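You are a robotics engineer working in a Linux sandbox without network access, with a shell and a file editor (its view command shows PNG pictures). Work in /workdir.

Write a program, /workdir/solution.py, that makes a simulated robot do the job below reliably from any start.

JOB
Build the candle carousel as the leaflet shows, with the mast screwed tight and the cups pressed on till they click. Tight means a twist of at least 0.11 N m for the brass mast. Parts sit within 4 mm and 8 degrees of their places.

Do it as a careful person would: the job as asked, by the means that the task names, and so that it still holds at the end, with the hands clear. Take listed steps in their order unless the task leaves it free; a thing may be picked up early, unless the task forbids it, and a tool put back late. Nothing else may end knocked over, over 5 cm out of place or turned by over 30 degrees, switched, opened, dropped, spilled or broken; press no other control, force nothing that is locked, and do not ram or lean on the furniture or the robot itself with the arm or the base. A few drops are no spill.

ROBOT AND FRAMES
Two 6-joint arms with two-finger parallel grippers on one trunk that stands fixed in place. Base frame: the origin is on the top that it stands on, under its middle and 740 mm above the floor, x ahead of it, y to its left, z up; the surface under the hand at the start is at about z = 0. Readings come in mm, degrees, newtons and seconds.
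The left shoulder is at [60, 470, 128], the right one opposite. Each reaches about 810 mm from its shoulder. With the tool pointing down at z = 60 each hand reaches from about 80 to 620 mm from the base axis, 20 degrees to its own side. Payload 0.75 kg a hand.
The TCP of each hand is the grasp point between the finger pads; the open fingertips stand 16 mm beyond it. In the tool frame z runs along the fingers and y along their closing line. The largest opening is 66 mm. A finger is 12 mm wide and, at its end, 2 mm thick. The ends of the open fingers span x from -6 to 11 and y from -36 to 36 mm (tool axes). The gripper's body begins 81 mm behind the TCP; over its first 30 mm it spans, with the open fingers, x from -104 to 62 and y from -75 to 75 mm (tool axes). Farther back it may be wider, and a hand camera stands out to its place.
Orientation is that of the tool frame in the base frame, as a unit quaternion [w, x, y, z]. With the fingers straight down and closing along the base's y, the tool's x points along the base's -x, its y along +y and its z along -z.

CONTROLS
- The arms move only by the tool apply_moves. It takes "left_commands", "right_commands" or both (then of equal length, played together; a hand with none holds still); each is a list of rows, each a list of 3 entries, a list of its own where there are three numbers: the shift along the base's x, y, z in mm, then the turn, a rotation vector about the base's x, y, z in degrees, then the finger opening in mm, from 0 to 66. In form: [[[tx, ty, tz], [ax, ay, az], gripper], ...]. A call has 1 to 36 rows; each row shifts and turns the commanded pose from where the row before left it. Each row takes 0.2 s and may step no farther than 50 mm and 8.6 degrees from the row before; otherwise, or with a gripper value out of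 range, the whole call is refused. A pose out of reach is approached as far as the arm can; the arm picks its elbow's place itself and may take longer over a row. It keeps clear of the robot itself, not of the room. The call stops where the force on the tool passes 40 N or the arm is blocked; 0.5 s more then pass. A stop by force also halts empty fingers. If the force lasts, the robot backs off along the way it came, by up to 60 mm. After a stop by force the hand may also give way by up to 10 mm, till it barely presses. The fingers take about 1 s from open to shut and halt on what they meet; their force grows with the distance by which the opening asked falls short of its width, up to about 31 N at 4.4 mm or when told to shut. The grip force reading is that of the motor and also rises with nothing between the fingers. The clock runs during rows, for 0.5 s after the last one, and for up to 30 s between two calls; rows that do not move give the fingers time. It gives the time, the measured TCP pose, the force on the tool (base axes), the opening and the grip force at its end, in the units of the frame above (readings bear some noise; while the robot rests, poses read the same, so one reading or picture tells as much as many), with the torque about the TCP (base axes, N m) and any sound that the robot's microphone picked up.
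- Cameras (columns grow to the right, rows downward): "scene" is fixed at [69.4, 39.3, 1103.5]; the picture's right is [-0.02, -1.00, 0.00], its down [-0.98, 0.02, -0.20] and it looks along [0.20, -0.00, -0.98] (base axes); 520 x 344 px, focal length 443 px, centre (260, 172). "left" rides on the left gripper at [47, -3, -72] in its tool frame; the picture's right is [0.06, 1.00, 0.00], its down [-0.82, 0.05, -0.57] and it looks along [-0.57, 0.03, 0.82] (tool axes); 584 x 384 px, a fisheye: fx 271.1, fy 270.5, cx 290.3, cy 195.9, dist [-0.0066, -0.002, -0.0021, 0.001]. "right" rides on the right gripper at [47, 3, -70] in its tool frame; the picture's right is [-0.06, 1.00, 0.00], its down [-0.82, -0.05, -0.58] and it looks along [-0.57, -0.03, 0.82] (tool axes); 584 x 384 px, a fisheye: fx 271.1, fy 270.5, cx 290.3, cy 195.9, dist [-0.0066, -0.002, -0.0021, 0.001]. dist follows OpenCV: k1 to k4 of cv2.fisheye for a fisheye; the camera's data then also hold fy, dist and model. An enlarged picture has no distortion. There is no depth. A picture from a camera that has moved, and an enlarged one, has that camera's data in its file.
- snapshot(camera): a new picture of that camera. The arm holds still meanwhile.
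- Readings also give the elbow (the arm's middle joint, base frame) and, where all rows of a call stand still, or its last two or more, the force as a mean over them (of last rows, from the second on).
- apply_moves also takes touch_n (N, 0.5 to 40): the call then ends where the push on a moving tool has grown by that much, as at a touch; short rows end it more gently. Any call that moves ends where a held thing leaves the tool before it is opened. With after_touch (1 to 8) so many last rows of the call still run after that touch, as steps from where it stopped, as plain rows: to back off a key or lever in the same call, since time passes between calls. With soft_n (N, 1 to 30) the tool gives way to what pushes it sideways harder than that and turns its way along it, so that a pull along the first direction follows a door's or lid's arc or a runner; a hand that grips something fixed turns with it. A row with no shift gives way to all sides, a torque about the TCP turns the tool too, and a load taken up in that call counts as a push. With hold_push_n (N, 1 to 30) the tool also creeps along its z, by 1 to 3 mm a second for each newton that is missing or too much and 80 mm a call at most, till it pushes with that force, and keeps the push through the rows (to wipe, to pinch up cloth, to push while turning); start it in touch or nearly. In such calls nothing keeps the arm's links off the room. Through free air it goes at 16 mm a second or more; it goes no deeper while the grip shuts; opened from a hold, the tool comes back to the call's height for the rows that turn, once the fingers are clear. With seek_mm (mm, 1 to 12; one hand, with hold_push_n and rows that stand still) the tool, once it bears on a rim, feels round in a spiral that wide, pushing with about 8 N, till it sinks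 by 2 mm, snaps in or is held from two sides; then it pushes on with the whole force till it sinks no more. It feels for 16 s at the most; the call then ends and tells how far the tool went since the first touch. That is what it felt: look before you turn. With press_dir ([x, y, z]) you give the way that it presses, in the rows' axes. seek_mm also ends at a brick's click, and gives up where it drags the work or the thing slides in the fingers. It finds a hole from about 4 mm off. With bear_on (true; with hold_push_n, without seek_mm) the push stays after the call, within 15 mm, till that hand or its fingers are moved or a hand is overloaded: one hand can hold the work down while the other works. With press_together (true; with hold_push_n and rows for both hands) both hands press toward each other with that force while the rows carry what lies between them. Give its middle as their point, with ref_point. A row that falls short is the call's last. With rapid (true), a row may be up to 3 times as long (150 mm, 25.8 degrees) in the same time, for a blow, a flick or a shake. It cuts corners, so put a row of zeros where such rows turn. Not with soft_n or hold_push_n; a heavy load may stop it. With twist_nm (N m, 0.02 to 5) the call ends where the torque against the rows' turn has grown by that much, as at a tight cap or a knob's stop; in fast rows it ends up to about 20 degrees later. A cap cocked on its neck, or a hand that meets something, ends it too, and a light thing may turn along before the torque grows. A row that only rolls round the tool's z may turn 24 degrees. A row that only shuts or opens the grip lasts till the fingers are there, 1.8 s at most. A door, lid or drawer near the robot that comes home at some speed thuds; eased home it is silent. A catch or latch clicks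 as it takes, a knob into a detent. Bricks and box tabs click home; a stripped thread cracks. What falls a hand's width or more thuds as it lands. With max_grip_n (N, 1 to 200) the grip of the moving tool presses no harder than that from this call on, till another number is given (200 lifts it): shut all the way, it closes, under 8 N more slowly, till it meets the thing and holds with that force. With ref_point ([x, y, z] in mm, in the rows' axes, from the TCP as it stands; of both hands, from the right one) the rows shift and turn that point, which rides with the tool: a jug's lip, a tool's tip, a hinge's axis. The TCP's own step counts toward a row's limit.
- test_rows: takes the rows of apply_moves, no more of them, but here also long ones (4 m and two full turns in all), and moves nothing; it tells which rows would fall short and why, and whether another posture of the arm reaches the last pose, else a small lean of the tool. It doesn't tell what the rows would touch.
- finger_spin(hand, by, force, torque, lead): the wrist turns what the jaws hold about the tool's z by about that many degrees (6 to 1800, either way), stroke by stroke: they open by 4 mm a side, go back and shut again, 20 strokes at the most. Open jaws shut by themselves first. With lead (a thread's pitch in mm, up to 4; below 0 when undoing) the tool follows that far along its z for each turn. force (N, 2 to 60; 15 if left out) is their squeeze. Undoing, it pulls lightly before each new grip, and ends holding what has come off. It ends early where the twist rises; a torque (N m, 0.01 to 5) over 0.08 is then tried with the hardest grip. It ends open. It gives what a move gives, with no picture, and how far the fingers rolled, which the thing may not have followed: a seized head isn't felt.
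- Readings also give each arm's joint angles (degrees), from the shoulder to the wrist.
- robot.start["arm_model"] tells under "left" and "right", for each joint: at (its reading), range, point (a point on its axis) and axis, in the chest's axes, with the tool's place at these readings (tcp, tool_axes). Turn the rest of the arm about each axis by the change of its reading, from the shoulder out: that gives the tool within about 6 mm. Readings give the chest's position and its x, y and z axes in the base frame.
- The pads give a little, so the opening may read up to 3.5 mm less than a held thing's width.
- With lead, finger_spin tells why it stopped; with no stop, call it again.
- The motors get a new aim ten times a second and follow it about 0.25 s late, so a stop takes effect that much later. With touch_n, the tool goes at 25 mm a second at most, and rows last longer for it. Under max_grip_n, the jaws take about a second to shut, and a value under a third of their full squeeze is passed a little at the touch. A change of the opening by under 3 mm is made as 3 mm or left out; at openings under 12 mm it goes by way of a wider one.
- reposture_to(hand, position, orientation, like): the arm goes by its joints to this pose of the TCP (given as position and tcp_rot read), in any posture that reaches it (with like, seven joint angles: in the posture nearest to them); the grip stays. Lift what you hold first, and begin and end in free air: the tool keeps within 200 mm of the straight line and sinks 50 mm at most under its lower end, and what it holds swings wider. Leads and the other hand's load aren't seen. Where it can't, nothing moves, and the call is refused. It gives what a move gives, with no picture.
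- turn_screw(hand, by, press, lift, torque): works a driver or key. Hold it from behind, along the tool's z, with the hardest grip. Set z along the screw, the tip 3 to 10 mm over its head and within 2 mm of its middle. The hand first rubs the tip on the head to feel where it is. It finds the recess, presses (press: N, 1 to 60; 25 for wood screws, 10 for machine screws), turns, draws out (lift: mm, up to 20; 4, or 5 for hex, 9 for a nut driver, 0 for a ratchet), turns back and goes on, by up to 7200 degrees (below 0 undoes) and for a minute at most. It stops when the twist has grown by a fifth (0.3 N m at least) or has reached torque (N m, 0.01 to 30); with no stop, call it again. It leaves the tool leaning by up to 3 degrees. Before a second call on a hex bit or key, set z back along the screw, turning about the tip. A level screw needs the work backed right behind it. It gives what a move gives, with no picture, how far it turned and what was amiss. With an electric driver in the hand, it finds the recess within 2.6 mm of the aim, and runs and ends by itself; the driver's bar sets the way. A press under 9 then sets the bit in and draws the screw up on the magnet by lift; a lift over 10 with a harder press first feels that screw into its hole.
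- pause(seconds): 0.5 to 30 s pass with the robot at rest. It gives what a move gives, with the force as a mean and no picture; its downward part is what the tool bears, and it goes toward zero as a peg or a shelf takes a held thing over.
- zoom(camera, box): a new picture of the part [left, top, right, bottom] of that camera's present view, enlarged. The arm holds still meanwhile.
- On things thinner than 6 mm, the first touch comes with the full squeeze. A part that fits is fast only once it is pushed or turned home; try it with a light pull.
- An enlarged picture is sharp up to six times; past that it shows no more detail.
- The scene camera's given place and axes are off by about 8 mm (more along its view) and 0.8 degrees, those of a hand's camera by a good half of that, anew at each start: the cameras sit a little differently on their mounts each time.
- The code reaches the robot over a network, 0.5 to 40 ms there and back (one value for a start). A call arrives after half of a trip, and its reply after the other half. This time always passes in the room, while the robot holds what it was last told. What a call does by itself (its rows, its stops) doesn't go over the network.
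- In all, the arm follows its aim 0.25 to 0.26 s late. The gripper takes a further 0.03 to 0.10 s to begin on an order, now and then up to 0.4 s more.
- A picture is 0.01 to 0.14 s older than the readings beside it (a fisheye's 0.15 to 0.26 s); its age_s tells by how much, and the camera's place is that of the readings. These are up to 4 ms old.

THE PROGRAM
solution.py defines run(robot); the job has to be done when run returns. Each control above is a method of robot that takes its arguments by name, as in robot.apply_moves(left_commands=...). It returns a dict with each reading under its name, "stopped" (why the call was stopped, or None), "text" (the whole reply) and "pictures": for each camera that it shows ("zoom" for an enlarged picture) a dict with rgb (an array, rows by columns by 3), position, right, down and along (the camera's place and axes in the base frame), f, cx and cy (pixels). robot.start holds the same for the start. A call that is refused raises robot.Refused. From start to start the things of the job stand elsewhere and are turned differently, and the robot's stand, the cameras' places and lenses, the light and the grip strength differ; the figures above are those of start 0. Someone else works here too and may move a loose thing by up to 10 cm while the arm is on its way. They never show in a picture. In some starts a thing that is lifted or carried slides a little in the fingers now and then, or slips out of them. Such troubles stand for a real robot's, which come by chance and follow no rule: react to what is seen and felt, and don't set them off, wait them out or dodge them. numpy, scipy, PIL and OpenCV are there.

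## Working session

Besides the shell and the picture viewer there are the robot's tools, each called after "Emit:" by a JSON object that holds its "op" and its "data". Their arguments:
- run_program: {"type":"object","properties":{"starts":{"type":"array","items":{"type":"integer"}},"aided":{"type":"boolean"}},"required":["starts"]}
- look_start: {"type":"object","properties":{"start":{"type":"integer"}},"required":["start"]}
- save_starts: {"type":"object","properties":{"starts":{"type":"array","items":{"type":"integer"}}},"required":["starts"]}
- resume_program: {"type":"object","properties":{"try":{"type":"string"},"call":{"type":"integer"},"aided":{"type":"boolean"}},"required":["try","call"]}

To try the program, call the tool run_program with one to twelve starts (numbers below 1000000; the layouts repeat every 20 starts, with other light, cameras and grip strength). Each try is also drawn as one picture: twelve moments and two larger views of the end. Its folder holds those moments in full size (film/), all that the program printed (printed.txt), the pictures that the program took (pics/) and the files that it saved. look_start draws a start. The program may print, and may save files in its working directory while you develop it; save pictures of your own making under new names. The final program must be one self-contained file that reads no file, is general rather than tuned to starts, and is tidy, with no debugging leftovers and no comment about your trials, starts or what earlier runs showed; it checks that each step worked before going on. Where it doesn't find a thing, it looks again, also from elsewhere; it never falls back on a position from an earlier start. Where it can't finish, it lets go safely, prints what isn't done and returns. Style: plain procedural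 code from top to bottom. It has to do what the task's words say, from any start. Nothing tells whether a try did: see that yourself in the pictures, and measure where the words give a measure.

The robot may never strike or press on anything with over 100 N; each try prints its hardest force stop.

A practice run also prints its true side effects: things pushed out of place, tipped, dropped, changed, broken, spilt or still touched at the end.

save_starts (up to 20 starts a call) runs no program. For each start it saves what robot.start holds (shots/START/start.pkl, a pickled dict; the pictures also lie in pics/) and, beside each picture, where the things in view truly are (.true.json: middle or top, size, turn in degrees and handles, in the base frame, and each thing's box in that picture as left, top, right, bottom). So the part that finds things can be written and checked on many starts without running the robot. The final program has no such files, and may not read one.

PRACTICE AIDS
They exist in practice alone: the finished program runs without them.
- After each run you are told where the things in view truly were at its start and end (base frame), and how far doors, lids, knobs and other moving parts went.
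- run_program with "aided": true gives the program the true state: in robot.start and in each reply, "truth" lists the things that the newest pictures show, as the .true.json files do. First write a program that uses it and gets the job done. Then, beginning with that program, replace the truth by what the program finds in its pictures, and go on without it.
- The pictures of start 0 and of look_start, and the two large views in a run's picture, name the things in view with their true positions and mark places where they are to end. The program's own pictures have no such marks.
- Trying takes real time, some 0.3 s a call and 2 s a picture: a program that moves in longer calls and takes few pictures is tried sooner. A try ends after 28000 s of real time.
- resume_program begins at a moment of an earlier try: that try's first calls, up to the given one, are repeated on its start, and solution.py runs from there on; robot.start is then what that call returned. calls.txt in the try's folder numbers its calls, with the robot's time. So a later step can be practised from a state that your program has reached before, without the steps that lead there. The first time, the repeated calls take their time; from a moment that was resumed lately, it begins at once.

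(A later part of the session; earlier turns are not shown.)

```bash
cd /workdir; cat src/30_see* src/35_shapes*
```

```text
# ---------------------------------------------------------------- cameras and outlines

def view_of(hand, picture):
    """A picture with what is needed to project into it."""
    fisheye = picture.get("model") == "fisheye"
    return {"hand": hand, "joints": solve(hand, read_pose(hand)), "opening": opening(hand),
            "image": picture["rgb"].astype(np.float32), "pose": tool_pose(hand) @ ARM[hand]["mount"],
            "screens": [(fingers(opening(hand), 0.6), tool_pose(hand))],
            "focal": np.array([picture["f"], picture.get("fy", picture["f"])]),
            "centre": np.array([picture["cx"], picture["cy"]]) - 0.5,
            "bend": np.r_[picture["dist"][::-1], 1.0] if fisheye else None}


def project(view, points):
    p = carry(inverse(view["pose"]), points)
    if view["bend"] is None:
        scale = 1 / np.maximum(p[..., 2], 1e-3)
    else:
        off = np.hypot(p[..., 0], p[..., 1]) + 1e-9
        angle = np.arctan2(off, p[..., 2])
        scale = angle * np.polyval(view["bend"], angle**2) / off
    return view["centre"] + view["focal"] * p[..., :2] * scale[..., None]


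def rays(view, pixels):
    xy = (np.asarray(pixels, float) - view["centre"]) / view["focal"]
    off = np.linalg.norm(xy, axis=-1, keepdims=True) + 1e-9
    angle = np.arctan(off)
    if view["bend"] is not None:
        for _ in range(5):
            angle = off / np.polyval(view["bend"], np.minimum(angle, 1.4) ** 2)
    return np.concatenate([np.sin(angle) * xy / off, np.cos(angle)], -1) @ view["pose"][:3, :3].T


def on_level(view, pixels, height):
    ray, eye = rays(view, pixels), view["pose"][:3, 3]
    return eye + ray * (height - eye[2]) / np.minimum(ray[..., 2:], -1e-3)


def in_picture(view, pixels, border=4):
    rows, columns = view["image"].shape[:2]
    inside = (pixels > border).all(-1) & (pixels < [columns - 1 - border, rows - 1 - border]).all(-1)
    if view["bend"] is not None:
        inside &= np.linalg.norm(pixels - view["centre"], axis=-1) < 280
    return inside


def snapshot(hand):
    return view_of(hand, call("snapshot", camera=hand)["pictures"][hand])


def close_up(hand, points, border=12):
    """An enlarged picture round these points."""
    wide = dict(ARM[hand]["lens"], pose=tool_pose(hand) @ ARM[hand]["mount"])
    pixels = np.clip(project(wide, points), [20, 0], [564, 384])
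    half = np.clip((pixels.max(0) - pixels.min(0)).max() / 2 + border, 40, 190)
    middle = np.clip((pixels.max(0) + pixels.min(0)) / 2, half, np.array([584, 384]) - half)
    box = np.r_[middle - half, middle + half].round().astype(int).tolist()
    return view_of(hand, call("zoom", camera=hand, box=box)["pictures"]["zoom"])


def turned(profile, step, at=(0, 0, 0)):
    """A solid of revolution; a profile row is radius, height and how well that crease shows."""
    return {"profile": np.array(profile, float), "step": step, "at": np.array(at, float)}


def faceted(faces, step, edges=None):
    """A solid of flat faces, each of which is seen whole from its middle."""
    faces = [np.array(face, float) for face in faces]
    sides = [(face[i - 1], face[i], face.mean(0)) for face in faces for i in range(len(face))]
    if edges is None:
        edges = {tuple(((a + b) / 2).round(2)): (a, b) for a, b, _ in sides}.values()
    points, tangents = [], []
    for a, b in edges:
        count = int(np.linalg.norm(b - a) / step + 0.5)
        points += [a + (b - a) * (i + 0.5) / count for i in range(count)]
        tangents += [unit(b - a)] * count
    return {"triangles": np.array(sides), "points": np.array(points), "tangents": np.array(tangents)}


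def hides(model, points, eye):
    """Which of the points the model hides from the eye, all in the model's frame."""
    hidden = np.zeros(len(points), bool)
    way = eye - points
    for solid in model:
        if "profile" in solid:
            (r0, z0), (r1, z1) = solid["profile"][:-1, :2].T, solid["profile"][1:, :2].T
            z1 = np.where(np.abs(z1 - z0) < 1e-3, z0 + 1e-3, z1)
            (px, py, pz), (dx, dy, dz) = (points - solid["at"]).T[:, :, None], way.T[:, :, None]
            slope = (r1 - r0) / (z1 - z0)
            m, n = r0 + slope * (pz - z0), slope * dz
            a, b, c = dx * dx + dy * dy - n * n, px * dx + py * dy - m * n, px * px + py * py - m * m
            root = np.sqrt(np.maximum(b * b - a * c, 0))
            for sign in (-1, 1):
                t = (sign * root - b) / (a + 1e-12)
                share = (pz + t * dz - z0) / (z1 - z0)
                hidden |= ((root > 0) & (t > 0) & (t < 1) & (share >= 0) & (share <= 1)).any(1)
        else:
            a, b, c = np.moveaxis(solid["triangles"] - eye, 1, 0)
            volume = np.sum(np.cross(a, b) * c, 1)
            shares = np.stack([-way @ np.cross(u, v).T for u, v in ((b, c), (c, a), (a, b))]) / (volume + 1e-12)
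            hidden |= ((shares >= 0).all(0) & (shares.sum(0) > 1.002)).any(1)
    return hidden


def turned_outline(solid, eye, coarse):
    """Silhouette and creases of a solid of revolution, as points, tangents and weights."""
    profile, step, eye = solid["profile"], solid["step"] * coarse, eye - solid["at"]
    along = unit(np.diff(profile[:, :2], axis=0))
    normal = along[:, ::-1] * [1, -1]
    out, bearing = np.hypot(eye[0], eye[1]), np.arctan2(eye[1], eye[0])
    rows = []
    for i, (nr, nz) in enumerate(normal):
        count = int(np.linalg.norm(profile[i + 1, :2] - profile[i, :2]) / step + 0.5)
        if nr > 0.05 and count:
            r, z = np.linspace(profile[i, :2], profile[i + 1, :2], 2 * count + 1)[1::2].T
            cosine = (nr * r + nz * (z - eye[2])) / (nr * out + 1e-9)
            for sign in (-1, 1):
                rows.append(np.broadcast_arrays(r, z, bearing + sign * np.arccos(np.clip(cosine, -1, 1)),
                                                nr, nz, 0.0, *along[i], np.abs(cosine) < 0.97))
        r, z, crease = profile[i]
        if i and r > 0.3:
            angle = np.linspace(0, 2 * np.pi, max(8, int(2 * np.pi * r / step)), endpoint=False)
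            one, two = [n[0] * (out * np.cos(angle - bearing) - r) + n[1] * (eye[2] - z) > 0 for n in normal[i - 1:i + 1]]
            rows.append(np.broadcast_arrays(r, z, angle, *unit(normal[i - 1] + normal[i]), 1.0, 0.0, 0.0,
                                            np.where(one != two, crease >= 0, max(crease, 0) * one)))
    rows = np.hstack([np.array(row, float) for row in rows])
    r, z, angle, nr, nz, round_, tr, tz, weight = rows[:, rows[-1] > 0, None]
    radial = np.hstack([np.cos(angle), np.sin(angle), 0 * angle])
    points = solid["at"] + (r + 0.02 * nr) * radial + (z + 0.02 * nz) * UP
    return points, round_ * np.cross(UP, radial) + tr * radial + tz * UP, weight[:, 0]


def outline(view, model, pose, screens=(), coarse=1.0):
    """The model's edges that the view shows: points and tangents in its own frame, and weights."""
    eye = carry(inverse(pose), view["pose"][:3, 3])
    parts = [turned_outline(solid, eye, coarse) if "profile" in solid else
             (solid["points"], solid["tangents"], np.ones(len(solid["points"]))) for solid in model]
    points, tangents, weights = (np.concatenate(column) for column in zip(*parts))
    keep = in_picture(view, project(view, carry(pose, points))) & ~hides(model, points, eye)
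    for screen, place in (*view["screens"], *screens):
        keep[keep] = ~hides(screen, carry(inverse(place) @ pose, points[keep]), carry(inverse(place), view["pose"][:3, 3]))
    return points[keep], tangents[keep], weights[keep]


def pixel_normals(view, pose, points, tangents):
    pixels = project(view, carry(pose, points))
    along = unit(project(view, carry(pose, points + 0.1 * tangents)) - pixels)
    return pixels, along[:, ::-1] * [-1, 1]


def nearest_edges(view, pixels, normals, spread):
    """For each outline pixel, the offset along its normal to the likeliest edge, and that edge's strength."""
    offsets = np.arange(-3 * spread - 3, 3 * spread + 3.01, 0.5)
    colours = 0
    for aside in (-1.5, 0, 1.5):
        at = pixels[:, None] + offsets[:, None] * normals[:, None] + aside * normals[:, None, ::-1] * [1, -1]
        colours = colours + cv2.remap(view["image"], at.astype(np.float32), None, cv2.INTER_LINEAR,
                                      borderMode=cv2.BORDER_REPLICATE) / 3
    slope = 2 * np.linalg.norm(gaussian_filter1d(colours, 2, axis=1, order=1), axis=2)
    strength = slope / (gaussian_filter1d(colours.mean(2), 4, axis=1) + 40)
    peak = strength == maximum_filter1d(strength, 3, axis=1)
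    peak[:, :3] = peak[:, -3:] = False
    merit = peak * np.minimum(strength, 0.12) * np.exp(-0.5 * (offsets / spread) ** 2)
    row, best = np.arange(len(pixels)), np.clip(merit.argmax(1), 1, len(offsets) - 2)
    a, b, c = strength[row, best - 1], strength[row, best], strength[row, best + 1]
    return offsets[best] + np.clip(0.25 * (a - c) / np.minimum(a - 2 * b + c, -1e-9), -0.5, 0.5), b * peak[row, best]


def refine(views, model, pose, prior, screens=(), spreads=(6, 4, 3, 2, 1.5, 1.5)):
    """Draws the model's outline onto the edges in the views.

    prior is a frame, the pose expected there, and how far the thing may be from that along and about
    the frame's axes. Returns the pose and the share of the outline that lies on an edge.
    """
    pivot, expected, leeway = prior
    support = 0.0
    for spread in spreads:
        lines, offsets, weights = [], [], []
        for view in views:
            points, tangents, weight = outline(view, model, pose, screens)
            if len(points) < 8:
                continue
            pixels, normals = pixel_normals(view, pose, points, tangents)
            offset, strength = nearest_edges(view, pixels, normals, spread)
            nudged = [project(view, carry(pivot @ twist(0.01 * six) @ inverse(pivot) @ pose, points)) for six in np.eye(6)]
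            lines.append(np.stack([np.sum((p - pixels) * normals, 1) for p in nudged], 1) / 0.01)
            offsets.append(offset)
            weights.append(np.c_[weight, np.minimum(strength / 0.04, 1)])
        if not lines:
            return pose, 0.0
        slopes, offset, (weight, clear) = np.vstack(lines), np.concatenate(offsets), np.vstack(weights).T
        astray = twist_of(inverse(pivot) @ pose @ inverse(expected) @ pivot)
        stiffness = np.diag((1.0 + spread) ** 2 / np.square(leeway))
        step = np.zeros(6)
        for scale in (1.0, 0.6, 0.4, 0.4):
            trust = weight * clear / (1 + ((offset - slopes @ step) / (scale * spread)) ** 2) ** 2
            step = np.linalg.solve(slopes.T @ (trust[:, None] * slopes) + stiffness,
                                   slopes.T @ (trust * offset) - stiffness @ astray)
        pose = twist(twist_of(pivot @ twist(step) @ inverse(pivot) @ pose))
        support = np.sum(weight * clear * np.exp(-0.5 * ((offset - slopes @ step) / 0.9) ** 2)) / max(weight.sum(), 30)
    return pose, support


def shifted_guesses(view, model, guesses, reach, screens=(), keep=4):
    """Slides each guess across the picture by up to reach mm and returns the best matches."""
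    eye = view["pose"][:3, 3]
    middle = np.mean([carry(guesses[0], s["at"] + UP * s["profile"][:, 1].mean() if "profile" in s else s["points"].mean(0))
                      for s in model], axis=0)
    far, spot = np.linalg.norm(middle - eye), project(view, middle)
    pixel = far * np.linalg.norm(rays(view, spot + [1, 0]) - rays(view, spot))
    shrink = int(np.clip(round(reach / pixel / 16), 1, 4))
    cells = int(reach / pixel / shrink) + 1
    small = cv2.resize(view["image"], None, fx=1 / shrink, fy=1 / shrink, interpolation=cv2.INTER_AREA)
    small = cv2.GaussianBlur(small, (0, 0), 0.8)
    gx, gy = (cv2.Sobel(small, cv2.CV_32F, *order) / 8 / (small.mean(2, keepdims=True) + 40) for order in ((1, 0), (0, 1)))
    size = np.sqrt(np.sum(gx * gx + gy * gy, 2)) + 1e-6
    answers = []
    for angle in np.arange(12) * np.pi / 12:
        match = np.linalg.norm(gx * np.cos(angle) + gy * np.sin(angle), axis=2) / size
        answer = cv2.GaussianBlur((size / (size + 0.05) * match**8).astype(np.float32), (0, 0), 0.8)
        answers.append(np.pad(answer - 0.7 * cv2.blur(answer, (15, 15)), cells + 1))
    found = []
    for guess in guesses:
        points, tangents, weights = outline(view, model, guess, screens, 1.5)
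        if len(points) < 8:
            continue
        pixels, normals = pixel_normals(view, guess, points, tangents)
        kinds = np.round(np.arctan2(normals[:, 1], normals[:, 0]) / np.pi * 12).astype(int) % 12
        score = np.zeros((2 * cells + 1, 2 * cells + 1), np.float32)
        for (x, y), kind, weight in zip(np.round((pixels + 0.5) / shrink + 0.5).astype(int), kinds, weights / (weights.sum() + 10)):
            score += np.float32(weight) * answers[kind][y:y + 2 * cells + 1, x:x + 2 * cells + 1]
        for _ in range(2):
            y, x = np.unravel_index(score.argmax(), score.shape)
            shift = far * (rays(view, spot + shrink * (np.array([x, y]) - cells)) - rays(view, spot))
            found.append((-score[y, x], len(found), moved(guess, shift)))
            score[max(y - 3, 0):y + 4, max(x - 3, 0):x + 4] = -1
    return [pose for _, _, pose in sorted(found)[:keep]]


def locate(views, model, guesses, reach, prior, screens=(), good=0.78, rounds=4):
    """The best pose near the guesses, and its support."""
    def worth(fit):
        return fit[1] - 0.05 * min(np.linalg.norm(fit[0][:3, 3] - guess[:3, 3]) / reach for guess in guesses) ** 2

    pivot, _, leeway = prior
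    chance = np.random.default_rng(0)
    starts, best = guesses[:1] + shifted_guesses(views[0], model, guesses, reach, screens, 3), (guesses[0], 0.0)
    for _ in range(rounds):
        fits = [refine(views, model, pose, prior, screens, (12, 7, 4, 2.5)) for pose in starts]
        fit = refine(views, model, max(fits, key=worth)[0], prior, screens, (4, 2.5, 1.5, 1.5))
        best = max(best, fit, key=worth)
        if best[1] > good:
            break
        shaken = [pivot @ twist(chance.normal(size=6) * np.minimum(leeway, 4) * 0.7) @ inverse(pivot) @ pose
                  for pose in [best[0], guesses[0]] * 4]
        starts = shaken[:3] + shifted_guesses(views[0], model, shaken, reach, screens, 3)
    return best


# ---------------------------------------------------------------- shapes, each with its origin under its foot

BASE_TOP, STUD_TOP, PEG_TOP, PEG_CIRCLE = 13.0, 24.0, 20.8, 47.1
PEGS = [PEG_CIRCLE * heading(120 * k) for k in range(3)]
DISC = turned([(0, 3, 0), (75, 3, -1), (75, 10.5, 0), (72, 13, 0), (0, 13, 0)], 3.0)
STUD = turned([(0, 13, 0), (3, 13, -1), (3, 22.8, 0), (1.9, 24, 0.5), (0, 24, 0)], 0.8)
PEG_SOLIDS = [turned([(0, 13, 0), (3.92, 13, -1), (3.92, 19.3, 0.5), (2.8, 20.8, 0.5), (0, 20.8, 0)], 0.8, at) for at in PEGS]
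BASE = [DISC, STUD] + PEG_SOLIDS


def prism(one, two, step):
    return faceted([one, two] + [[one[i - 1], one[i], two[i], two[i - 1]] for i in range(len(one))], step)


def box(half_x, half_y, height):
    foot = np.array([(-half_x, -half_y, 0), (half_x, -half_y, 0), (half_x, half_y, 0), (-half_x, half_y, 0)])
    return prism(foot, foot + height * UP, 2.5)


BLADE = np.array([(9, -3.5, 0), (56, -15.5, 0), (62, -11, 0), (62, 11, 0), (56, 15.5, 0), (9, 3.5, 0)]) @ about(0, 25).T + 11.3 * UP
BLADES = [BLADE @ about(2, 45 * k).T for k in range(8)]
STAR = np.array([about(0, 36 * k) @ UP * (10.9 if k % 2 else 23.7) + 36 * UP for k in range(10)])
STAR_FACES = [STAR + [4.85, 0, 0], STAR - [4.85, 0, 0]]
SHAPES = {
    "base": BASE,
    "mast": [turned([(0, 0, 0), (12, 0, 0), (12, 11.5, 0.3), (5.95, 17.5, 0.2), (5.95, 85, -1), (9.45, 89, 0.3), (9.45, 118, 0.5),
                     (4, 123, 0.3), (2.47, 123, 0), (2.47, 148, 0.3), (0, 150, 0)], 1.0)],
    "cup": [turned([(0, 0, 0), (15.9, 0, 0), (15.9, 8.9, -1), (19, 8.9, 0), (19, 10.9, 0.5), (9.48, 11, 0.3), (9.48, 28.5, 0.5),
                    (8.96, 29, 0), (8.17, 29, 0.5), (6.97, 27.7, 1), (6.97, 12, 0), (0, 12, 0)], 0.8)],
    "candle": [turned([(0, 0, 0), (6.42, 0, 0), (6.42, 70.9, 0.5), (2.45, 75, 0.2), (0.58, 75, 0), (0.58, 81.8, 0), (0, 81.8, 0)], 0.8)],
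    "fan": [turned([(0, 0, 0), (9, 0, 0), (9, 26, 0.7), (9, 39.55, 0.5), (8.55, 40, 0), (4.7, 40, 1), (3.47, 38.75, 1),
                    (3.47, 26, 0), (0, 26, 0)], 0.7),
            faceted(BLADES, 3.0, [(blade[i], blade[i + 1]) for blade in BLADES for i in (0, 2, 4)])],
    "star": [prism(*STAR_FACES, 1.5), faceted(STAR_FACES, 0.6, list(zip(*STAR_FACES))[::2]),
             turned([(0, 0, 0), (3, 0, 0), (3, 25, -1), (0, 25, 0)], 0.7)],
    "block": [box(20, 20, 18)],
    "rack": [box(20, 75, 26)]}

FINGER_TIP = np.array([(7.7, 0, 16), (-2.3, 0, 16), (-2.3, 1.55, 16), (7.7, 1.55, 16)])
FINGER_ROOT = np.array([(24, 5.6, -45), (-23.3, 5.6, -45), (-23.3, 26.5, -45), (20.5, 26.7, -45)])


def fingers(width, swell=0.0):
    """Both fingers in the tool frame, with the edges that the hand's camera sees against the room."""
    model = []
    for side in (-1, 1):
        growth = swell * np.array([(1, -1, 1), (-1, -1, 1), (-1, 1, 1), (1, 1, 1)])
        tip, root = [(ring + growth + [0, width / 2, 0]) * [1, side, 1] for ring in (FINGER_TIP, FINGER_ROOT)]
        faces = [tip, root] + [[tip[i - 1], tip[i], root[i], root[i - 1]] for i in range(4)]
        edges = [(tip[0], tip[1]), (tip[1], (tip[1] + root[1]) / 2), (tip[3], (2 * tip[3] + root[3]) / 3)]
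        model.append(faceted(faces, 0.8, edges))
    return model
```

```bash
cd /workdir; cat src/38_plan* src/40_calib* src/45_search* src/47_start*
```

```text
# ---------------------------------------------------------------- keeping clear of things

FINGER_BOXES = np.array([[(-6, 0, 4), (11, 6.5, 16)], [(-12, 1, -12), (15.5, 13, 4)], [(-18, 2, -28), (20, 20, -12)],
                         [(-26, 4, -81), (24, 27, -28)]], float)
HAND_BOXES = np.array([[(-25, 0, -105), (25, 75, -81)], [(38, 0, -92), (64, 17, -62)], [(-35, 0, -235), (35, 38, -105)],
                       [(-120, 0, -140), (-30, 25, -88)]], float)
PARK = {hand: frame([280, 360 * SIDE[hand], 300], tool_axes(-70 * SIDE[hand], 25)) for hand in HANDS}
POLE = np.array([(0, 0, z, 55 if z < 50 else 30) for z in range(0, 700, 35)], float)


def column(radius, low, high, at=(0, 0)):
    return [(*at, z, radius) for z in np.linspace(low, high, int((high - low) / radius) + 2)]


def ring(count, reach, height, radius):
    return [(*(reach * heading(360 * k / count))[:2], height, radius) for k in range(count)]


BALLS = {"base": ring(16, 58, 4, 18) + ring(6, 28, 4, 18) + [(0, 0, 10, 15)],
         "mast": [(0, 0, 6, 14)] + column(7, 15, 86) + column(10.5, 92, 116) + column(3.5, 126, 148),
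         "cup": ring(8, 11, 6, 9) + [(0, 0, 22, 12)],
         "candle": column(7.3, 5, 70) + [(0, 0, 79, 3)],
         "fan": ring(20, 50, 10, 12) + ring(10, 28, 10, 11) + column(10, 6, 34),
         "star": [(0, 0, 38, 14), (0, 0, 54, 7), (0, 18, 43, 7), (0, -18, 43, 7), (0, 11, 22, 7), (0, -11, 22, 7), (0, 0, 4, 4)],
         "block": [(x, y, 7, 13) for x in (-11, 0, 11) for y in (-11, 0, 11)],
         "rack": [(x, y, 15, 13) for x in (-11, 11) for y in range(-66, 67, 12)]}


def balls_of(kind, pose):
    balls = np.array(BALLS[kind], float)
    return np.c_[carry(pose, balls[:, :3]), balls[:, 3]]


def hand_boxes(width):
    return np.concatenate([FINGER_BOXES + [0, width / 2, 0], HAND_BOXES])


def pose_of(name):
    for hand in HANDS:
        if ARM[hand]["load"] == name:
            return tool_pose(hand) @ THINGS[name]["in hand"]
    return THINGS[name]["pose"]


def obstacles(without=()):
    """Balls that cover the known things and the camera's pole."""
    return np.vstack([POLE] + [balls_of(thing["kind"], pose_of(name)) for name, thing in THINGS.items() if name not in without])


def arm_balls(hand):
    pose, elbow, wrist = chain(hand, true_joints(hand))
    balls = [(*carry(pose, at), radius) for at, radius in (((0, 0, -10), 50), ((0, 0, -80), 80), ((-75, 0, -115), 55), ((0, 0, -150), 55))]
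    return balls + [(*at, 45) for at in np.linspace(wrist, elbow, 7)]


def ease(hand, q):
    """How far the arm is from its limits and from sticking out sideways, in degrees or their worth."""
    wrist = chain(hand, q)[2] - SHOULDER[hand]
    outward = SIDE[hand] * max(UPPER_ARM[2] * np.sin(np.radians(q[0])) * np.sin(np.radians(q[1])), wrist[1], key=lambda y: SIDE[hand] * y)
    return min((q - JOINT_LOW).min(), (JOINT_HIGH - q).min(), (604 - np.linalg.norm(wrist)) / 2.5,
               (np.hypot(*wrist[:2]) - 175) / 3, (72 - outward) / 2)


def room(hand, q, balls, width, floor=0.0, load=None):
    """The least gap that the arm and its load leave to the balls, the floor and the leaflet behind the base."""
    pose, elbow, wrist = chain(hand, q)
    boxes = hand_boxes(width)
    local = carry(inverse(pose), balls[:, :3])
    local[:, 1] = np.abs(local[:, 1])
    outside = np.maximum(np.maximum(boxes[:, 0] - local[:, None], local[:, None] - boxes[:, 1]), 0)
    gaps = [np.linalg.norm(outside, axis=2).min(1) - balls[:, 3]]
    share = np.clip((balls[:, :3] - wrist) @ (elbow - wrist) / FOREARM**2, 0, 1)
    gaps.append(np.linalg.norm(balls[:, :3] - wrist - np.outer(share, elbow - wrist), axis=1) - balls[:, 3] - 38)
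    corners = np.vstack([np.c_[boxes[:, i, 0], side * boxes[:, 1, 1], boxes[:, k, 2]] for i in (0, 1) for k in (0, 1) for side in (-1, 1)])
    body = np.c_[carry(pose, corners), np.zeros(len(corners))]
    if load is not None:
        held = balls_of(load[0], pose @ load[1])
        gaps.append((np.linalg.norm(held[:, None, :3] - balls[:, :3], axis=2) - held[:, 3:] - balls[:, 3]).ravel())
        body = np.vstack([body, held])
    gaps.append(body[:, 2] - body[:, 3] - floor)
    if "base" in THINGS:
        x, _, z = THINGS["base"]["pose"][:3, 3]
        gaps.append(0.8 * (x + 140 - body[:, 0]) + 0.6 * (body[:, 2] - z) - body[:, 3])
    return np.concatenate(gaps).min()


def load_of(hand):
    name = ARM[hand]["load"]
    return name and (THINGS[name]["kind"], THINGS[name]["in hand"])


def route(hand, goal, margin=22.0, tries=500):
    """Joint angles along a free way to the goal: straight, or else by way of one or two poses between."""
    balls = np.vstack([obstacles([ARM[hand]["load"]]), arm_balls(HANDS[hand == "left"])])
    width, load, start, floor = max(opening(hand), ARM[hand]["grip"]), load_of(hand), tool_pose(hand), RUN["floor"]
    limits = [0] + [ease(hand, solve(hand, pose)) - 1 for pose in (start, goal)]
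    ends = [(pose[:3, 3], room(hand, solve(hand, pose), balls, width, floor, load)) for pose in (start, goal)]

    def free(a, b):
        path = line(hand, a, b, 20.0)
        steps = np.abs(np.diff([solve(hand, a)] + path, axis=0)).max(1)
        for i in sorted(range(len(path)), key=lambda i: i * 0.618 % 1):
            at = chain(hand, path[i])[0][:3, 3]
            need = min([margin] + [gap - 1 + 0.2 * np.linalg.norm(at - end) for end, gap in ends])
            if steps[i] > 25 or ease(hand, path[i]) < min(limits) or room(hand, path[i], balls, width, floor, load) < need:
                return None
        return path

    chance = np.random.default_rng(0)
    change = turn_of(goal[:3, :3] @ start[:3, :3].T)
    trees = [[(start, [])], [(goal, [])]]
    path = free(start, goal)
    for attempt in range(0 if path else tries):
        share, scatter = chance.uniform(-0.1, 1.1), min(20 + 2 * attempt, 160)
        at = start[:3, 3] + share * (goal[:3, 3] - start[:3, 3]) + scatter * chance.normal(size=3) * [0.7, 0.7, 0]
        at[2] += abs(chance.normal()) * (scatter + 40)
        wobble = scatter * chance.normal(size=3) * ([0, 0, 0.3] if load else [0.08, 0.08, 0.3])
        between = frame(at, turn(wobble) @ turn(change * np.clip(share, 0, 1)) @ start[:3, :3])
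        if ease(hand, solve(hand, between)) < 2:
            continue
        links = []
        for tree in trees:
            nearest = min(tree, key=lambda node: np.linalg.norm(node[0][:3, 3] - at))
            for pose, way in [tree[0]] + [nearest] * (nearest is not tree[0]):
                leg = free(between, pose)
                if leg:
                    links.append(leg + way)
                    tree.append((between, [solve(hand, between)] + links[-1]))
                    break
        if len(links) == 2:
            return links[0][::-1] + [solve(hand, between)] + links[1]
    return path


def travel(hand, goal, speed=1.0):
    """Takes the hand to the goal by a free way and tells whether it got there."""
    if not ARM[hand].get("anchored"):
        anchor(hand)
    note_hanging(hand)
    path = route(hand, goal)
    return bool(path) and not follow(hand, path, speed)["stopped"]


def parked(hand):
    return np.linalg.norm(tool_pose(hand)[:3, 3] - PARK[hand][:3, 3]) < 40


def park(hand):
    return parked(hand) or travel(hand, PARK[hand])


def go(hand, goal):
    """Like travel, once the other hand is out of the way."""
    return park(HANDS[hand == "left"]) and travel(hand, goal)


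def viewpoint(hand, target, azimuth, lean, distance):
    """The tool's pose from which the camera sees the target above the fingers, if the hand can be there."""
    axes = tool_axes(azimuth, lean)
    pose = frame(target - axes @ (distance * turn([0, -17, 0]) @ UP + ARM[hand]["mount"][:3, 3]), axes)
    q = solve(hand, pose)
    if ease(hand, q) > 3 and room(hand, q, obstacles([ARM[hand]["load"]]), 66, RUN["floor"], load_of(hand)) > 15:
        return pose
    return None


def viewpoints(hand, target, leans, distances):
    poses = [viewpoint(hand, target, *way) for way in itertools.product(range(-180, 180, 20), leans, distances)]
    return [pose for pose in poses if pose is not None]


def look_from(hand, pose):
    if not ARM[hand]["load"]:
        ARM[hand]["grip"] = 66.0
    return pose is not None and go(hand, pose) and not wait(hand, 1)["stopped"]


# ---------------------------------------------------------------- calibrating both arms on the base

def start_arm(hand):
    picture = RUN["robot"].start["pictures"][hand]
    axes = Rotation.from_matrix(np.stack([picture["right"], picture["down"], picture["along"]], 1)).as_matrix()
    mount = inverse(read_pose(hand)) @ frame(picture["position"], axes)
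    ARM[hand] = {"errors": np.zeros(8), "mount": mount, "given mount": mount, "finger mount": None,
                 "command": solve(hand, read_pose(hand)), "hanging": np.zeros(6), "slack": np.zeros(6), "anchored": False,
                 "grip": 66.0, "load": None, "sights": []}
    ARM[hand]["lens"] = view_of(hand, picture)


def find_mount(hand):
    """Places the camera on the hand by where it sees the fingers, at two openings."""
    views = []
    for width in (46, 18):
        wait(hand, 4, width)
        views.append(close_up(hand, carry(tool_pose(hand), [(10, -30, 16), (-12, 30, -10)]), 25))
    mount, poses = ARM[hand]["given mount"], []
    prior = (np.eye(4), np.eye(4), [5, 5, 5, 0.3, 0.3, 0.3])
    for view in views:
        view.update(pose=mount, screens=[])
        guesses = [frame(unit(mount[:3, 3]) * depth) for depth in (0, -5, 5, -10, 10)]
        pose, support = locate([view], fingers(view["opening"]), guesses, 13, prior)
        poses += [twist_of(pose)] * int(support > 0.5)
    wait(hand, 3, 66)
    if poses:
        ARM[hand]["mount"] = ARM[hand]["finger mount"] = inverse(twist(np.mean(poses, axis=0))) @ mount
    return bool(poses)


def adjust():
    """Fits joint errors, camera mounts and the base's pose to all sights of the base."""
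    base = THINGS["base"]["pose"]
    level = frame(base[:3, 3], about(2, azimuth_of(base[:3, 0])))

    def unpack(x):
        arms = {hand: (part[:8], twist(part[8:]) @ ARM[hand]["given mount"]) for hand, part in zip(HANDS, (x[4:18], x[18:]))}
        return level @ twist([*x[:3], 0, 0, x[3]]), arms

    def misfit(x):
        pose, arms = unpack(x)
        terms = [x[:4] / 50, x[4:] / np.tile([2, 1, 1, 3, 3, 3, 0.5, 0.5, 4, 4, 4, 0.4, 0.4, 0.4], 2)]
        for hand, (errors, mount) in arms.items():
            if ARM[hand]["finger mount"] is not None:
                terms.append(twist_of(ARM[hand]["finger mount"] @ inverse(mount)) / [0.15, 0.1, 0.3, 1, 1, 1])
            for q, seen in ARM[hand]["sights"]:
                camera = chain(hand, q + joint_error(q, errors))[0] @ mount
                terms.append(twist_of(inverse(pose) @ camera @ seen) / [0.4, 0.4, 0.5, 0.2, 0.2, 0.15])
        return np.concatenate(terms)

    x = np.concatenate([np.zeros(4)] + [np.r_[ARM[hand]["errors"], twist_of(ARM[hand]["mount"] @ inverse(ARM[hand]["given mount"]))]
                                        for hand in HANDS])
    x = least_squares(misfit, x, max_nfev=6).x
    fit = least_squares(misfit, x, loss="soft_l1", f_scale=1.5, max_nfev=15)
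    THINGS["base"]["pose"], arms = unpack(fit.x)
    for hand, (errors, mount) in arms.items():
        ARM[hand].update(errors=errors, mount=mount)
    return np.sqrt(np.mean(fit.fun**2))


# ---------------------------------------------------------------- searching the table

CELL = 4.0
GRID = np.stack(np.meshgrid(np.arange(60, 600, CELL), np.arange(-520, 520, CELL), indexing="ij"), -1)
BRASS, RED, WOOD, WAX, MAT, SEEN = range(6)
COLOUR = {"base": RED, "mast": BRASS, "cup": BRASS, "candle": WAX, "fan": BRASS, "star": RED, "block": WOOD, "rack": WOOD}
HOLDER = {"candle": "rack", "star": "block"}
INVENTORY = ["fan", "mast", "rack", "block", "star", "candle 1", "candle 2", "candle 3", "cup 1", "cup 2", "cup 3"]
SURVEY = [(190, 70, 40, 0), (390, 90, 20, 5), (390, 290, 0, 10), (220, 290, 0, -5), (280, 130, 80, 20), (300, 340, -30, 5)]


def ramp(value, low, high):
    return np.clip((value - low) / (high - low), 0, 1)


def tints(view):
    """For each pixel, how much it looks like each material, and whether it shows the room and not the black hand."""
    if "tints" not in view:
        red, green, blue = np.log(cv2.GaussianBlur(view["image"], (0, 0), 0.7) + 8).transpose(2, 0, 1)
        warm, yellow = red - green, green - blue
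        greenish = (warm < -0.03) & (yellow > 0.03) & (green > 3.9)
        warm, yellow = [tone - np.median(np.r_[tone[greenish], [usual] * 500]) for tone, usual in ((warm, -0.2), (yellow, 0.18))]
        brass, scarlet, mat = ramp(yellow, 0.25, 0.52), ramp(warm, 0.6, 0.9), ramp(warm, 0.2, 0.1)
        seen = np.maximum(ramp(green, 3.6, 4.0), np.maximum(brass, scarlet))
        rest, tan = (1 - brass) * (1 - scarlet) * (1 - mat) * seen, ramp(yellow, 0.07, 0.16)
        view["tints"] = np.dstack([brass, scarlet, rest * tan, rest * (1 - tan), mat * seen * (1 - brass), seen]).astype(np.float32)
    return view["tints"]


def layer(views, height):
    """A map of the level at this height: for each cell, the share of the views that show each material there."""
    points, total = np.dstack([GRID, np.full(GRID.shape[:2], height)]), 0
    for view in views:
        way = points - view["pose"][:3, 3]
        weight = unit(way)[..., 2:] ** 2 * (way[..., 2:] < 0)
        total = total + weight * cv2.remap(tints(view), project(view, points).astype(np.float32), None, cv2.INTER_LINEAR)
    return (total / (total[..., SEEN:] + 0.15)).astype(np.float32)


def smooth(values, size):
    return cv2.GaussianBlur(values, (0, 0), size / CELL)


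def find_base(views):
    """The place where a red disc of the base's size lies on the green mat, if there is one."""
    seen = layer(views, 20.0)
    radius = CELL * np.hypot(*np.mgrid[-28:29, -28:29])
    disc, round_it = [(ring / ring.sum()).astype(np.float32) for ring in (radius < 70, (radius > 84) & (radius < 110))]
    score = cv2.filter2D(seen[..., RED], -1, disc - round_it) * cv2.filter2D(seen[..., MAT], -1, round_it)
    best = np.unravel_index(score.argmax(), score.shape)
    return frame([*GRID[best], 20.0 - BASE_TOP + 2]) if score[best] > 0.12 else None


def stances(kind):
    """The ways in which a thing may stand on the mat, over the origin."""
    spins = {"fan": range(0, 45, 9), "star": range(0, 180, 30), "block": range(0, 90, 30), "rack": range(0, 180, 15)}
    raised = {"star": 4, "candle": 6}.get(kind, 0)
    return [frame((floor_level() + raised) * UP, about(2, spin)) for spin in spins.get(kind, [0])]


def likely_places(views, kind, poses, count):
    """Free places at which the views show the kind's colour all over its body, and less of it round about."""
    layers, scores = {}, []
    for pose in poses:
        body, score = balls_of(kind, pose), 0
        for x, y, z, _ in body:
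            level = 6 * round(z / 6)
            if level not in layers:
                layers[level] = layer(views, level)[..., COLOUR[kind]]
            score = score + np.roll(layers[level], (-round(x / CELL), -round(y / CELL)), (0, 1)) / len(body)
        scores.append(smooth(score, 2) - 0.7 * smooth(score, 2.5 * body[:, 3].max()))
    score, which = np.max(scores, axis=0), np.argmax(scores, axis=0)
    score[GRID[..., 0] > THINGS["base"]["pose"][0, 3] + 145] = 0
    for name, thing in THINGS.items():
        for x, y, _, radius in balls_of(thing["kind"], pose_of(name)):
            near = np.linalg.norm(GRID - [x, y], axis=2) < radius + 6
            score[near] *= 1.1 if HOLDER.get(kind) == thing["kind"] else COLOUR[thing["kind"]] != COLOUR[kind]
    places = []
    while len(places) < count and score.max() > 0.12:
        best = np.unravel_index(score.argmax(), score.shape)
        places.append((score[best], moved(poses[which[best]], [*GRID[best], 0])))
        score[np.linalg.norm(GRID - GRID[best], axis=2) < 22] = 0
    return places


def named(kind):
    return [name for name, thing in THINGS.items() if thing["kind"] == kind]


def search(views, kind):
    """The likeliest pose of one more thing of this kind, by colour and by outline, and how sure that is."""
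    best = None, 0.0
    for score, place in likely_places(views, kind, stances(kind), 3):
        middle = balls_of(kind, place)[:, :3].mean(0)
        pixels = [project(view, middle) for view in views]
        near = [view for view, (x, y) in zip(views, pixels) if in_picture(view, np.array([x, y]), 20)
                and tints(view)[int(y) - 12:int(y) + 13, int(x) - 12:int(x) + 13, SEEN].mean() > 0.8]
        near = sorted(near, key=lambda view: np.linalg.norm(view["pose"][:3, 3] - middle))[:4]
        if near and score + 0.6 > best[1]:
            tilt = 12 if kind in ("cup", "fan") else 1
            guesses = [place] + [moved(pose, place[:3, 3] * [1, 1, 0]) for pose in stances(kind)[1:] if kind != "rack"]
            pose, support = locate(near, SHAPES[kind], guesses, 12, (place, place, [12, 12, 0.5 * tilt, tilt, tilt, 60]),
                                   screens_near(middle, near), 0.5, 2)
            if all(np.linalg.norm(pose_of(name)[:3, 3] - pose[:3, 3]) > 14 for name in named(kind)):
                best = max(best, (pose, score + support), key=lambda found: found[1])
    return best


def survey(rounds=2):
    """Looks over the whole table with both hands and enters the things that are missing."""
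    views = []
    for attempt in range(rounds):
        missing = [name for name in INVENTORY if name not in THINGS]
        if not missing:
            break
        for hand in sorted(HANDS, key=parked):
            for x, y, azimuth, lean in SURVEY:
                if look_from(hand, viewpoint(hand, [x, SIDE[hand] * y, 10], -SIDE[hand] * (azimuth + 25 * attempt), lean, 370 - 40 * attempt)):
                    views.append(snapshot(hand))
        RUN.setdefault("mat", layer(views, floor_level())[..., MAT])
        for name in missing:
            pose, sure = search(views, name.split()[0])
            if sure > 0.95 - 0.15 * attempt:
                THINGS[name] = {"kind": name.split()[0], "pose": pose, "built": False}
    RUN["floor"] = 35.0
    return [name for name in INVENTORY if name not in THINGS]
# ---------------------------------------------------------------- getting ready

def sight_base(hand, rough):
    """A close look at the base: the view, the base's pose in it and the support."""
    pose = THINGS["base"]["pose"]
    if rough:
        pose = find_base([snapshot(hand)])
        if pose is None:
            return None, None, 0.0
    view = close_up(hand, carry(pose, [80 * heading(a) + 10 * UP for a in range(0, 360, 30)]), 24 if rough else 14)
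    spins = sorted(range(-56, 60, 8), key=abs) if rough else (0, -4, 4)
    guesses = [pose @ frame(height * UP, about(2, spin)) for spin in spins for height in (0, -10, 10)]
    return view, *locate([view], BASE, guesses, 30, (pose, pose, [20, 20, 20, 4, 4, 40 if rough else 5]), screens_for(view, "base"))


def calibrate_arm(hand):
    """Sights the base from postures that differ as much as the room allows."""
    sights, tried = ARM[hand]["sights"], []
    while len(sights) < 7 and len(tried) < 12:
        poses = viewpoints(hand, carry(THINGS["base"]["pose"], BASE_TOP * UP), (0, 15, 30, 42), (285, 345))
        postures = np.array([solve(hand, pose) for pose in poses]).reshape(-1, 6)
        novelty = [min([np.linalg.norm((q - other) / [20, 20, 20, 35, 25, 70]) for other in tried] + [1.8])
                   + min(ease(hand, q), 20) / 25 - abs(q[5]) / 400 for q in postures]
        if not poses:
            break
        tried.append(postures[np.argmax(novelty)])
        if look_from(hand, poses[np.argmax(novelty)]):
            view, pose, support = sight_base(hand, not sights)
            if support > 0.6:
                if not any(ARM[either]["sights"] for either in HANDS):
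                    THINGS["base"]["pose"] = pose
                spin = azimuth_of(pose[:3, 0]) - azimuth_of(THINGS["base"]["pose"][:3, 0])
                sights.append((view["joints"], inverse(view["pose"]) @ pose @ frame(axes=about(2, -120 * round(spin / 120)))))
                adjust()
    return len(sights) >= 3


def calibrate():
    """Finds the base and calibrates both arms by it. Tells whether that worked."""
    for hand in HANDS:
        start_arm(hand)
    for hand in sorted(HANDS, key=lambda hand: -abs(read_pose(hand)[1, 3])):
        park(hand)
    for hand in HANDS:
        if not find_mount(hand) and look_from(hand, viewpoint(hand, [250, 250 * SIDE[hand], 0], 0, 0, 370)):
            find_mount(hand)
    pose = find_base([snapshot(hand) for hand in HANDS])
    for hand, (x, y, azimuth, lean) in itertools.product(HANDS, SURVEY):
        if pose is None and look_from(hand, viewpoint(hand, [x, SIDE[hand] * y, 10], -SIDE[hand] * azimuth, lean, 370)):
            pose = find_base([snapshot(hand)])
    if pose is None:
        return False
    THINGS["base"] = {"kind": "base", "pose": pose, "built": True}
    return all(calibrate_arm(hand) for hand in HANDS)
```

```bash
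cd /workdir; cat src/50_handle*
```

```text
# ---------------------------------------------------------------- looking at one thing

def screens_near(point, views, but=None):
    """The known things that may hide this point from the views."""
    way = np.vstack([np.linspace(point, view["pose"][:3, 3], 8) for view in views])
    return [(SHAPES[thing["kind"]], pose_of(name)) for name, thing in THINGS.items() if name not in (but, "base")
            and np.linalg.norm(balls_of(thing["kind"], pose_of(name))[:, None, :3] - way, axis=2).min() < 90]


def screens_for(view, name):
    return screens_near(extent(name).mean(0), [view], name)


def extent(name):
    balls = balls_of(THINGS[name]["kind"], pose_of(name))
    return np.vstack([balls[:, :3] + balls[:, 3:] * way for way in np.vstack([np.eye(3), -np.eye(3)])])


def sight(view, name, reach, leeway):
    """Where the view shows a thing that is near its known place, and how well."""
    pose, kind = pose_of(name), THINGS[name]["kind"]
    spins = sorted(range(-int(leeway[5]), int(leeway[5]) + 1, 5), key=abs) if leeway[5] >= 10 and kind in ("base", "fan", "star") else [0]
    guesses = [pose @ frame(axes=about(2, spin)) for spin in spins]
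    return locate([view], SHAPES[kind], guesses, reach, (pose, pose, leeway), screens_for(view, name))


def sight_load(hand):
    """Measures how the load sits in the hand, also where it has slid or swung between the fingers."""
    name = ARM[hand]["load"]
    view, was, tool, thing = close_up(hand, extent(name)), pose_of(name), tool_pose(hand), THINGS[name]
    model, pivot = SHAPES[thing["kind"]], tool @ frame(GRIPS[thing["kind"]]["pinch"])
    pose, support = locate([view], model, [was], 6, (pivot, was, [3, 1, 3, 1, 5, 3]), screens_for(view, name))
    if support < max(0.6, 0.85 * thing["support"]):
        view = close_up(hand, np.vstack([extent(name), extent(name) - 30 * UP]), 20)
        guesses = [moved(pivot @ frame(axes=about(1, swung)) @ inverse(pivot) @ was, -slid * UP)
                   for slid in range(0, 36, 5) for swung in (0, -8, 8, -18, 18)]
        wide = locate([view], model, guesses, 8, (pivot, was, [15, 1, 15, 1, 20, 5]), screens_for(view, name))
        if wide[1] > support + 0.05:
            pose, support = wide
    if support > 0.45:
        thing.update({"in hand": inverse(tool) @ pose, "support": support})
    return support


def inspect(name, reach, leeway, looks=3):
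    """Goes to look at a thing from the sides that show most of it. Returns its pose and the support."""
    kind, pose = THINGS[name]["kind"], pose_of(name)
    options = []
    for hand in [hand for hand in HANDS if ARM[hand]["load"]] or HANDS:
        for tool in viewpoints(hand, extent(name).mean(0), (15, 35, 50), [{"base": 290, "mast": 240}.get(kind, 200)]):
            view = dict(ARM[hand]["lens"], pose=tool @ ARM[hand]["mount"], screens=[])
            shown = outline(view, SHAPES[kind], pose, screens_for(view, name), 2.0)[2].sum()
            options.append((shown * (1 + 0.3 * (not parked(hand))) + 0.1 * ease(hand, solve(hand, tool)), hand, tool))
    best = pose, 0.0
    while options and looks and best[1] < 0.6:
        _, hand, tool = max(options, key=lambda option: option[0])
        options = [option for option in options if angle_between(option[2][:3, 1], tool[:3, 1]) > 45]
        if look_from(hand, tool):
            best = max(best, sight(close_up(hand, extent(name), 12 + reach), name, reach, leeway), key=lambda fit: fit[1])
            looks -= 1
    return best


# ---------------------------------------------------------------- choosing a grip

# height of the grip on the part, that point in the tool frame, the opening beforehand, the width, the lean preferred
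GRIPS = {"mast": {"height": 96, "pinch": (0, 0, 12), "open": 44, "width": 18.9, "force": 200, "lean": 0, "symmetry": 15},
         "cup": {"height": 21, "pinch": (2.5, 0, 12), "open": 40, "width": 19.0, "force": 200, "lean": 30, "symmetry": 15},
         "candle": {"height": 56, "pinch": (2, 0, 9), "open": 34, "width": 12.8, "force": 20, "lean": 25, "symmetry": 15},
         "fan": {"height": 28, "pinch": (2, 0, 12), "open": 40, "width": 18.0, "force": 200, "lean": 20, "symmetry": 45},
         "star": {"height": 35, "pinch": (2, 0, 10), "open": 32, "width": 9.7, "force": 200, "lean": 20, "symmetry": 180}}
LEANS = range(0, 61, 10)
AZIMUTHS = range(-180, 180, 15)


def grip_pose(kind, pose, azimuth, lean):
    """The tool's pose on a part; azimuth and lean count in the part's own frame."""
    axes = tool_axes(azimuth, lean)
    return pose @ frame(GRIPS[kind]["height"] * UP - axes @ GRIPS[kind]["pinch"], axes)


def backed(pose, distance):
    return moved(pose, -distance * pose[:3, 2])


def grip_merit(hand, kind, pose, azimuth, lean, balls):
    """Above 0 where the hand can come to the part, hold it and raise it; the more the safer."""
    grip = grip_pose(kind, pose, azimuth, lean)
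    joints = [solve(hand, at) for at in (grip, backed(grip, 45), moved(grip, 40 * pose[:3, 2]))]
    merit = min(ease(hand, q) for q in joints)
    if merit > 0:
        merit = min(merit, *(room(hand, q, balls, GRIPS[kind]["open"], floor_level() - 8) - 3 for q in joints))
    return merit


def floor_level():
    return THINGS["base"]["pose"][2, 3]


def merits(name, pose, without):
    """The merit of every grip on the part at this pose, by hand, lean and azimuth."""
    kind, balls = THINGS[name]["kind"], obstacles([name, *without])
    azimuths = {"star": (-90, 90), "fan": [a for a in AZIMUTHS if a % 45]}.get(kind, AZIMUTHS)
    return np.array([[[grip_merit(hand, kind, pose, azimuth, lean, balls) if azimuth in azimuths else -99.0
                       for azimuth in AZIMUTHS] for lean in LEANS] for hand in HANDS])


def best_move(kind, taking, putting, symmetry):
    """The best grip that serves at both ends: its worth, hand, lean, azimuth, and the spin of the part on the way."""
    options = []
    for spin in range(-180, 180, symmetry):
        there = np.roll(putting, -spin // AZIMUTHS.step, axis=2)
        worth = np.minimum(np.minimum(taking, there), 14) + 0.05 * (np.minimum(taking, 25) + np.minimum(there, 25))
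        worth -= 0.05 * np.abs(np.array(LEANS) - GRIPS[kind]["lean"])[:, None] + abs(spin) / 150
        hand, lean, azimuth = np.unravel_index(worth.argmax(), worth.shape)
        options.append((worth.max(), HANDS[hand], LEANS[lean], AZIMUTHS[azimuth], spin))
    return max(options)


def free_spots(name):
    """Places on the bare mat round the base where the part could stand."""
    kind, base, balls = THINGS[name]["kind"], THINGS["base"]["pose"], obstacles([name])
    spots = []
    for reach, azimuth in itertools.product((125, 185), range(0, 360, 30)):
        spot = frame(carry(base, reach * heading(azimuth)))
        body = balls_of(kind, spot)
        gap = (np.linalg.norm(body[:, None, :3] - balls[:, :3], axis=2) - body[:, 3:] - balls[:, 3]).min()
        under = np.linalg.norm(GRID - spot[:2, 3], axis=2) < 28
        if gap > 18 and under.any() and np.percentile(RUN["mat"][under], 3) > 0.55:
            spots.append(spot)
    return spots
```

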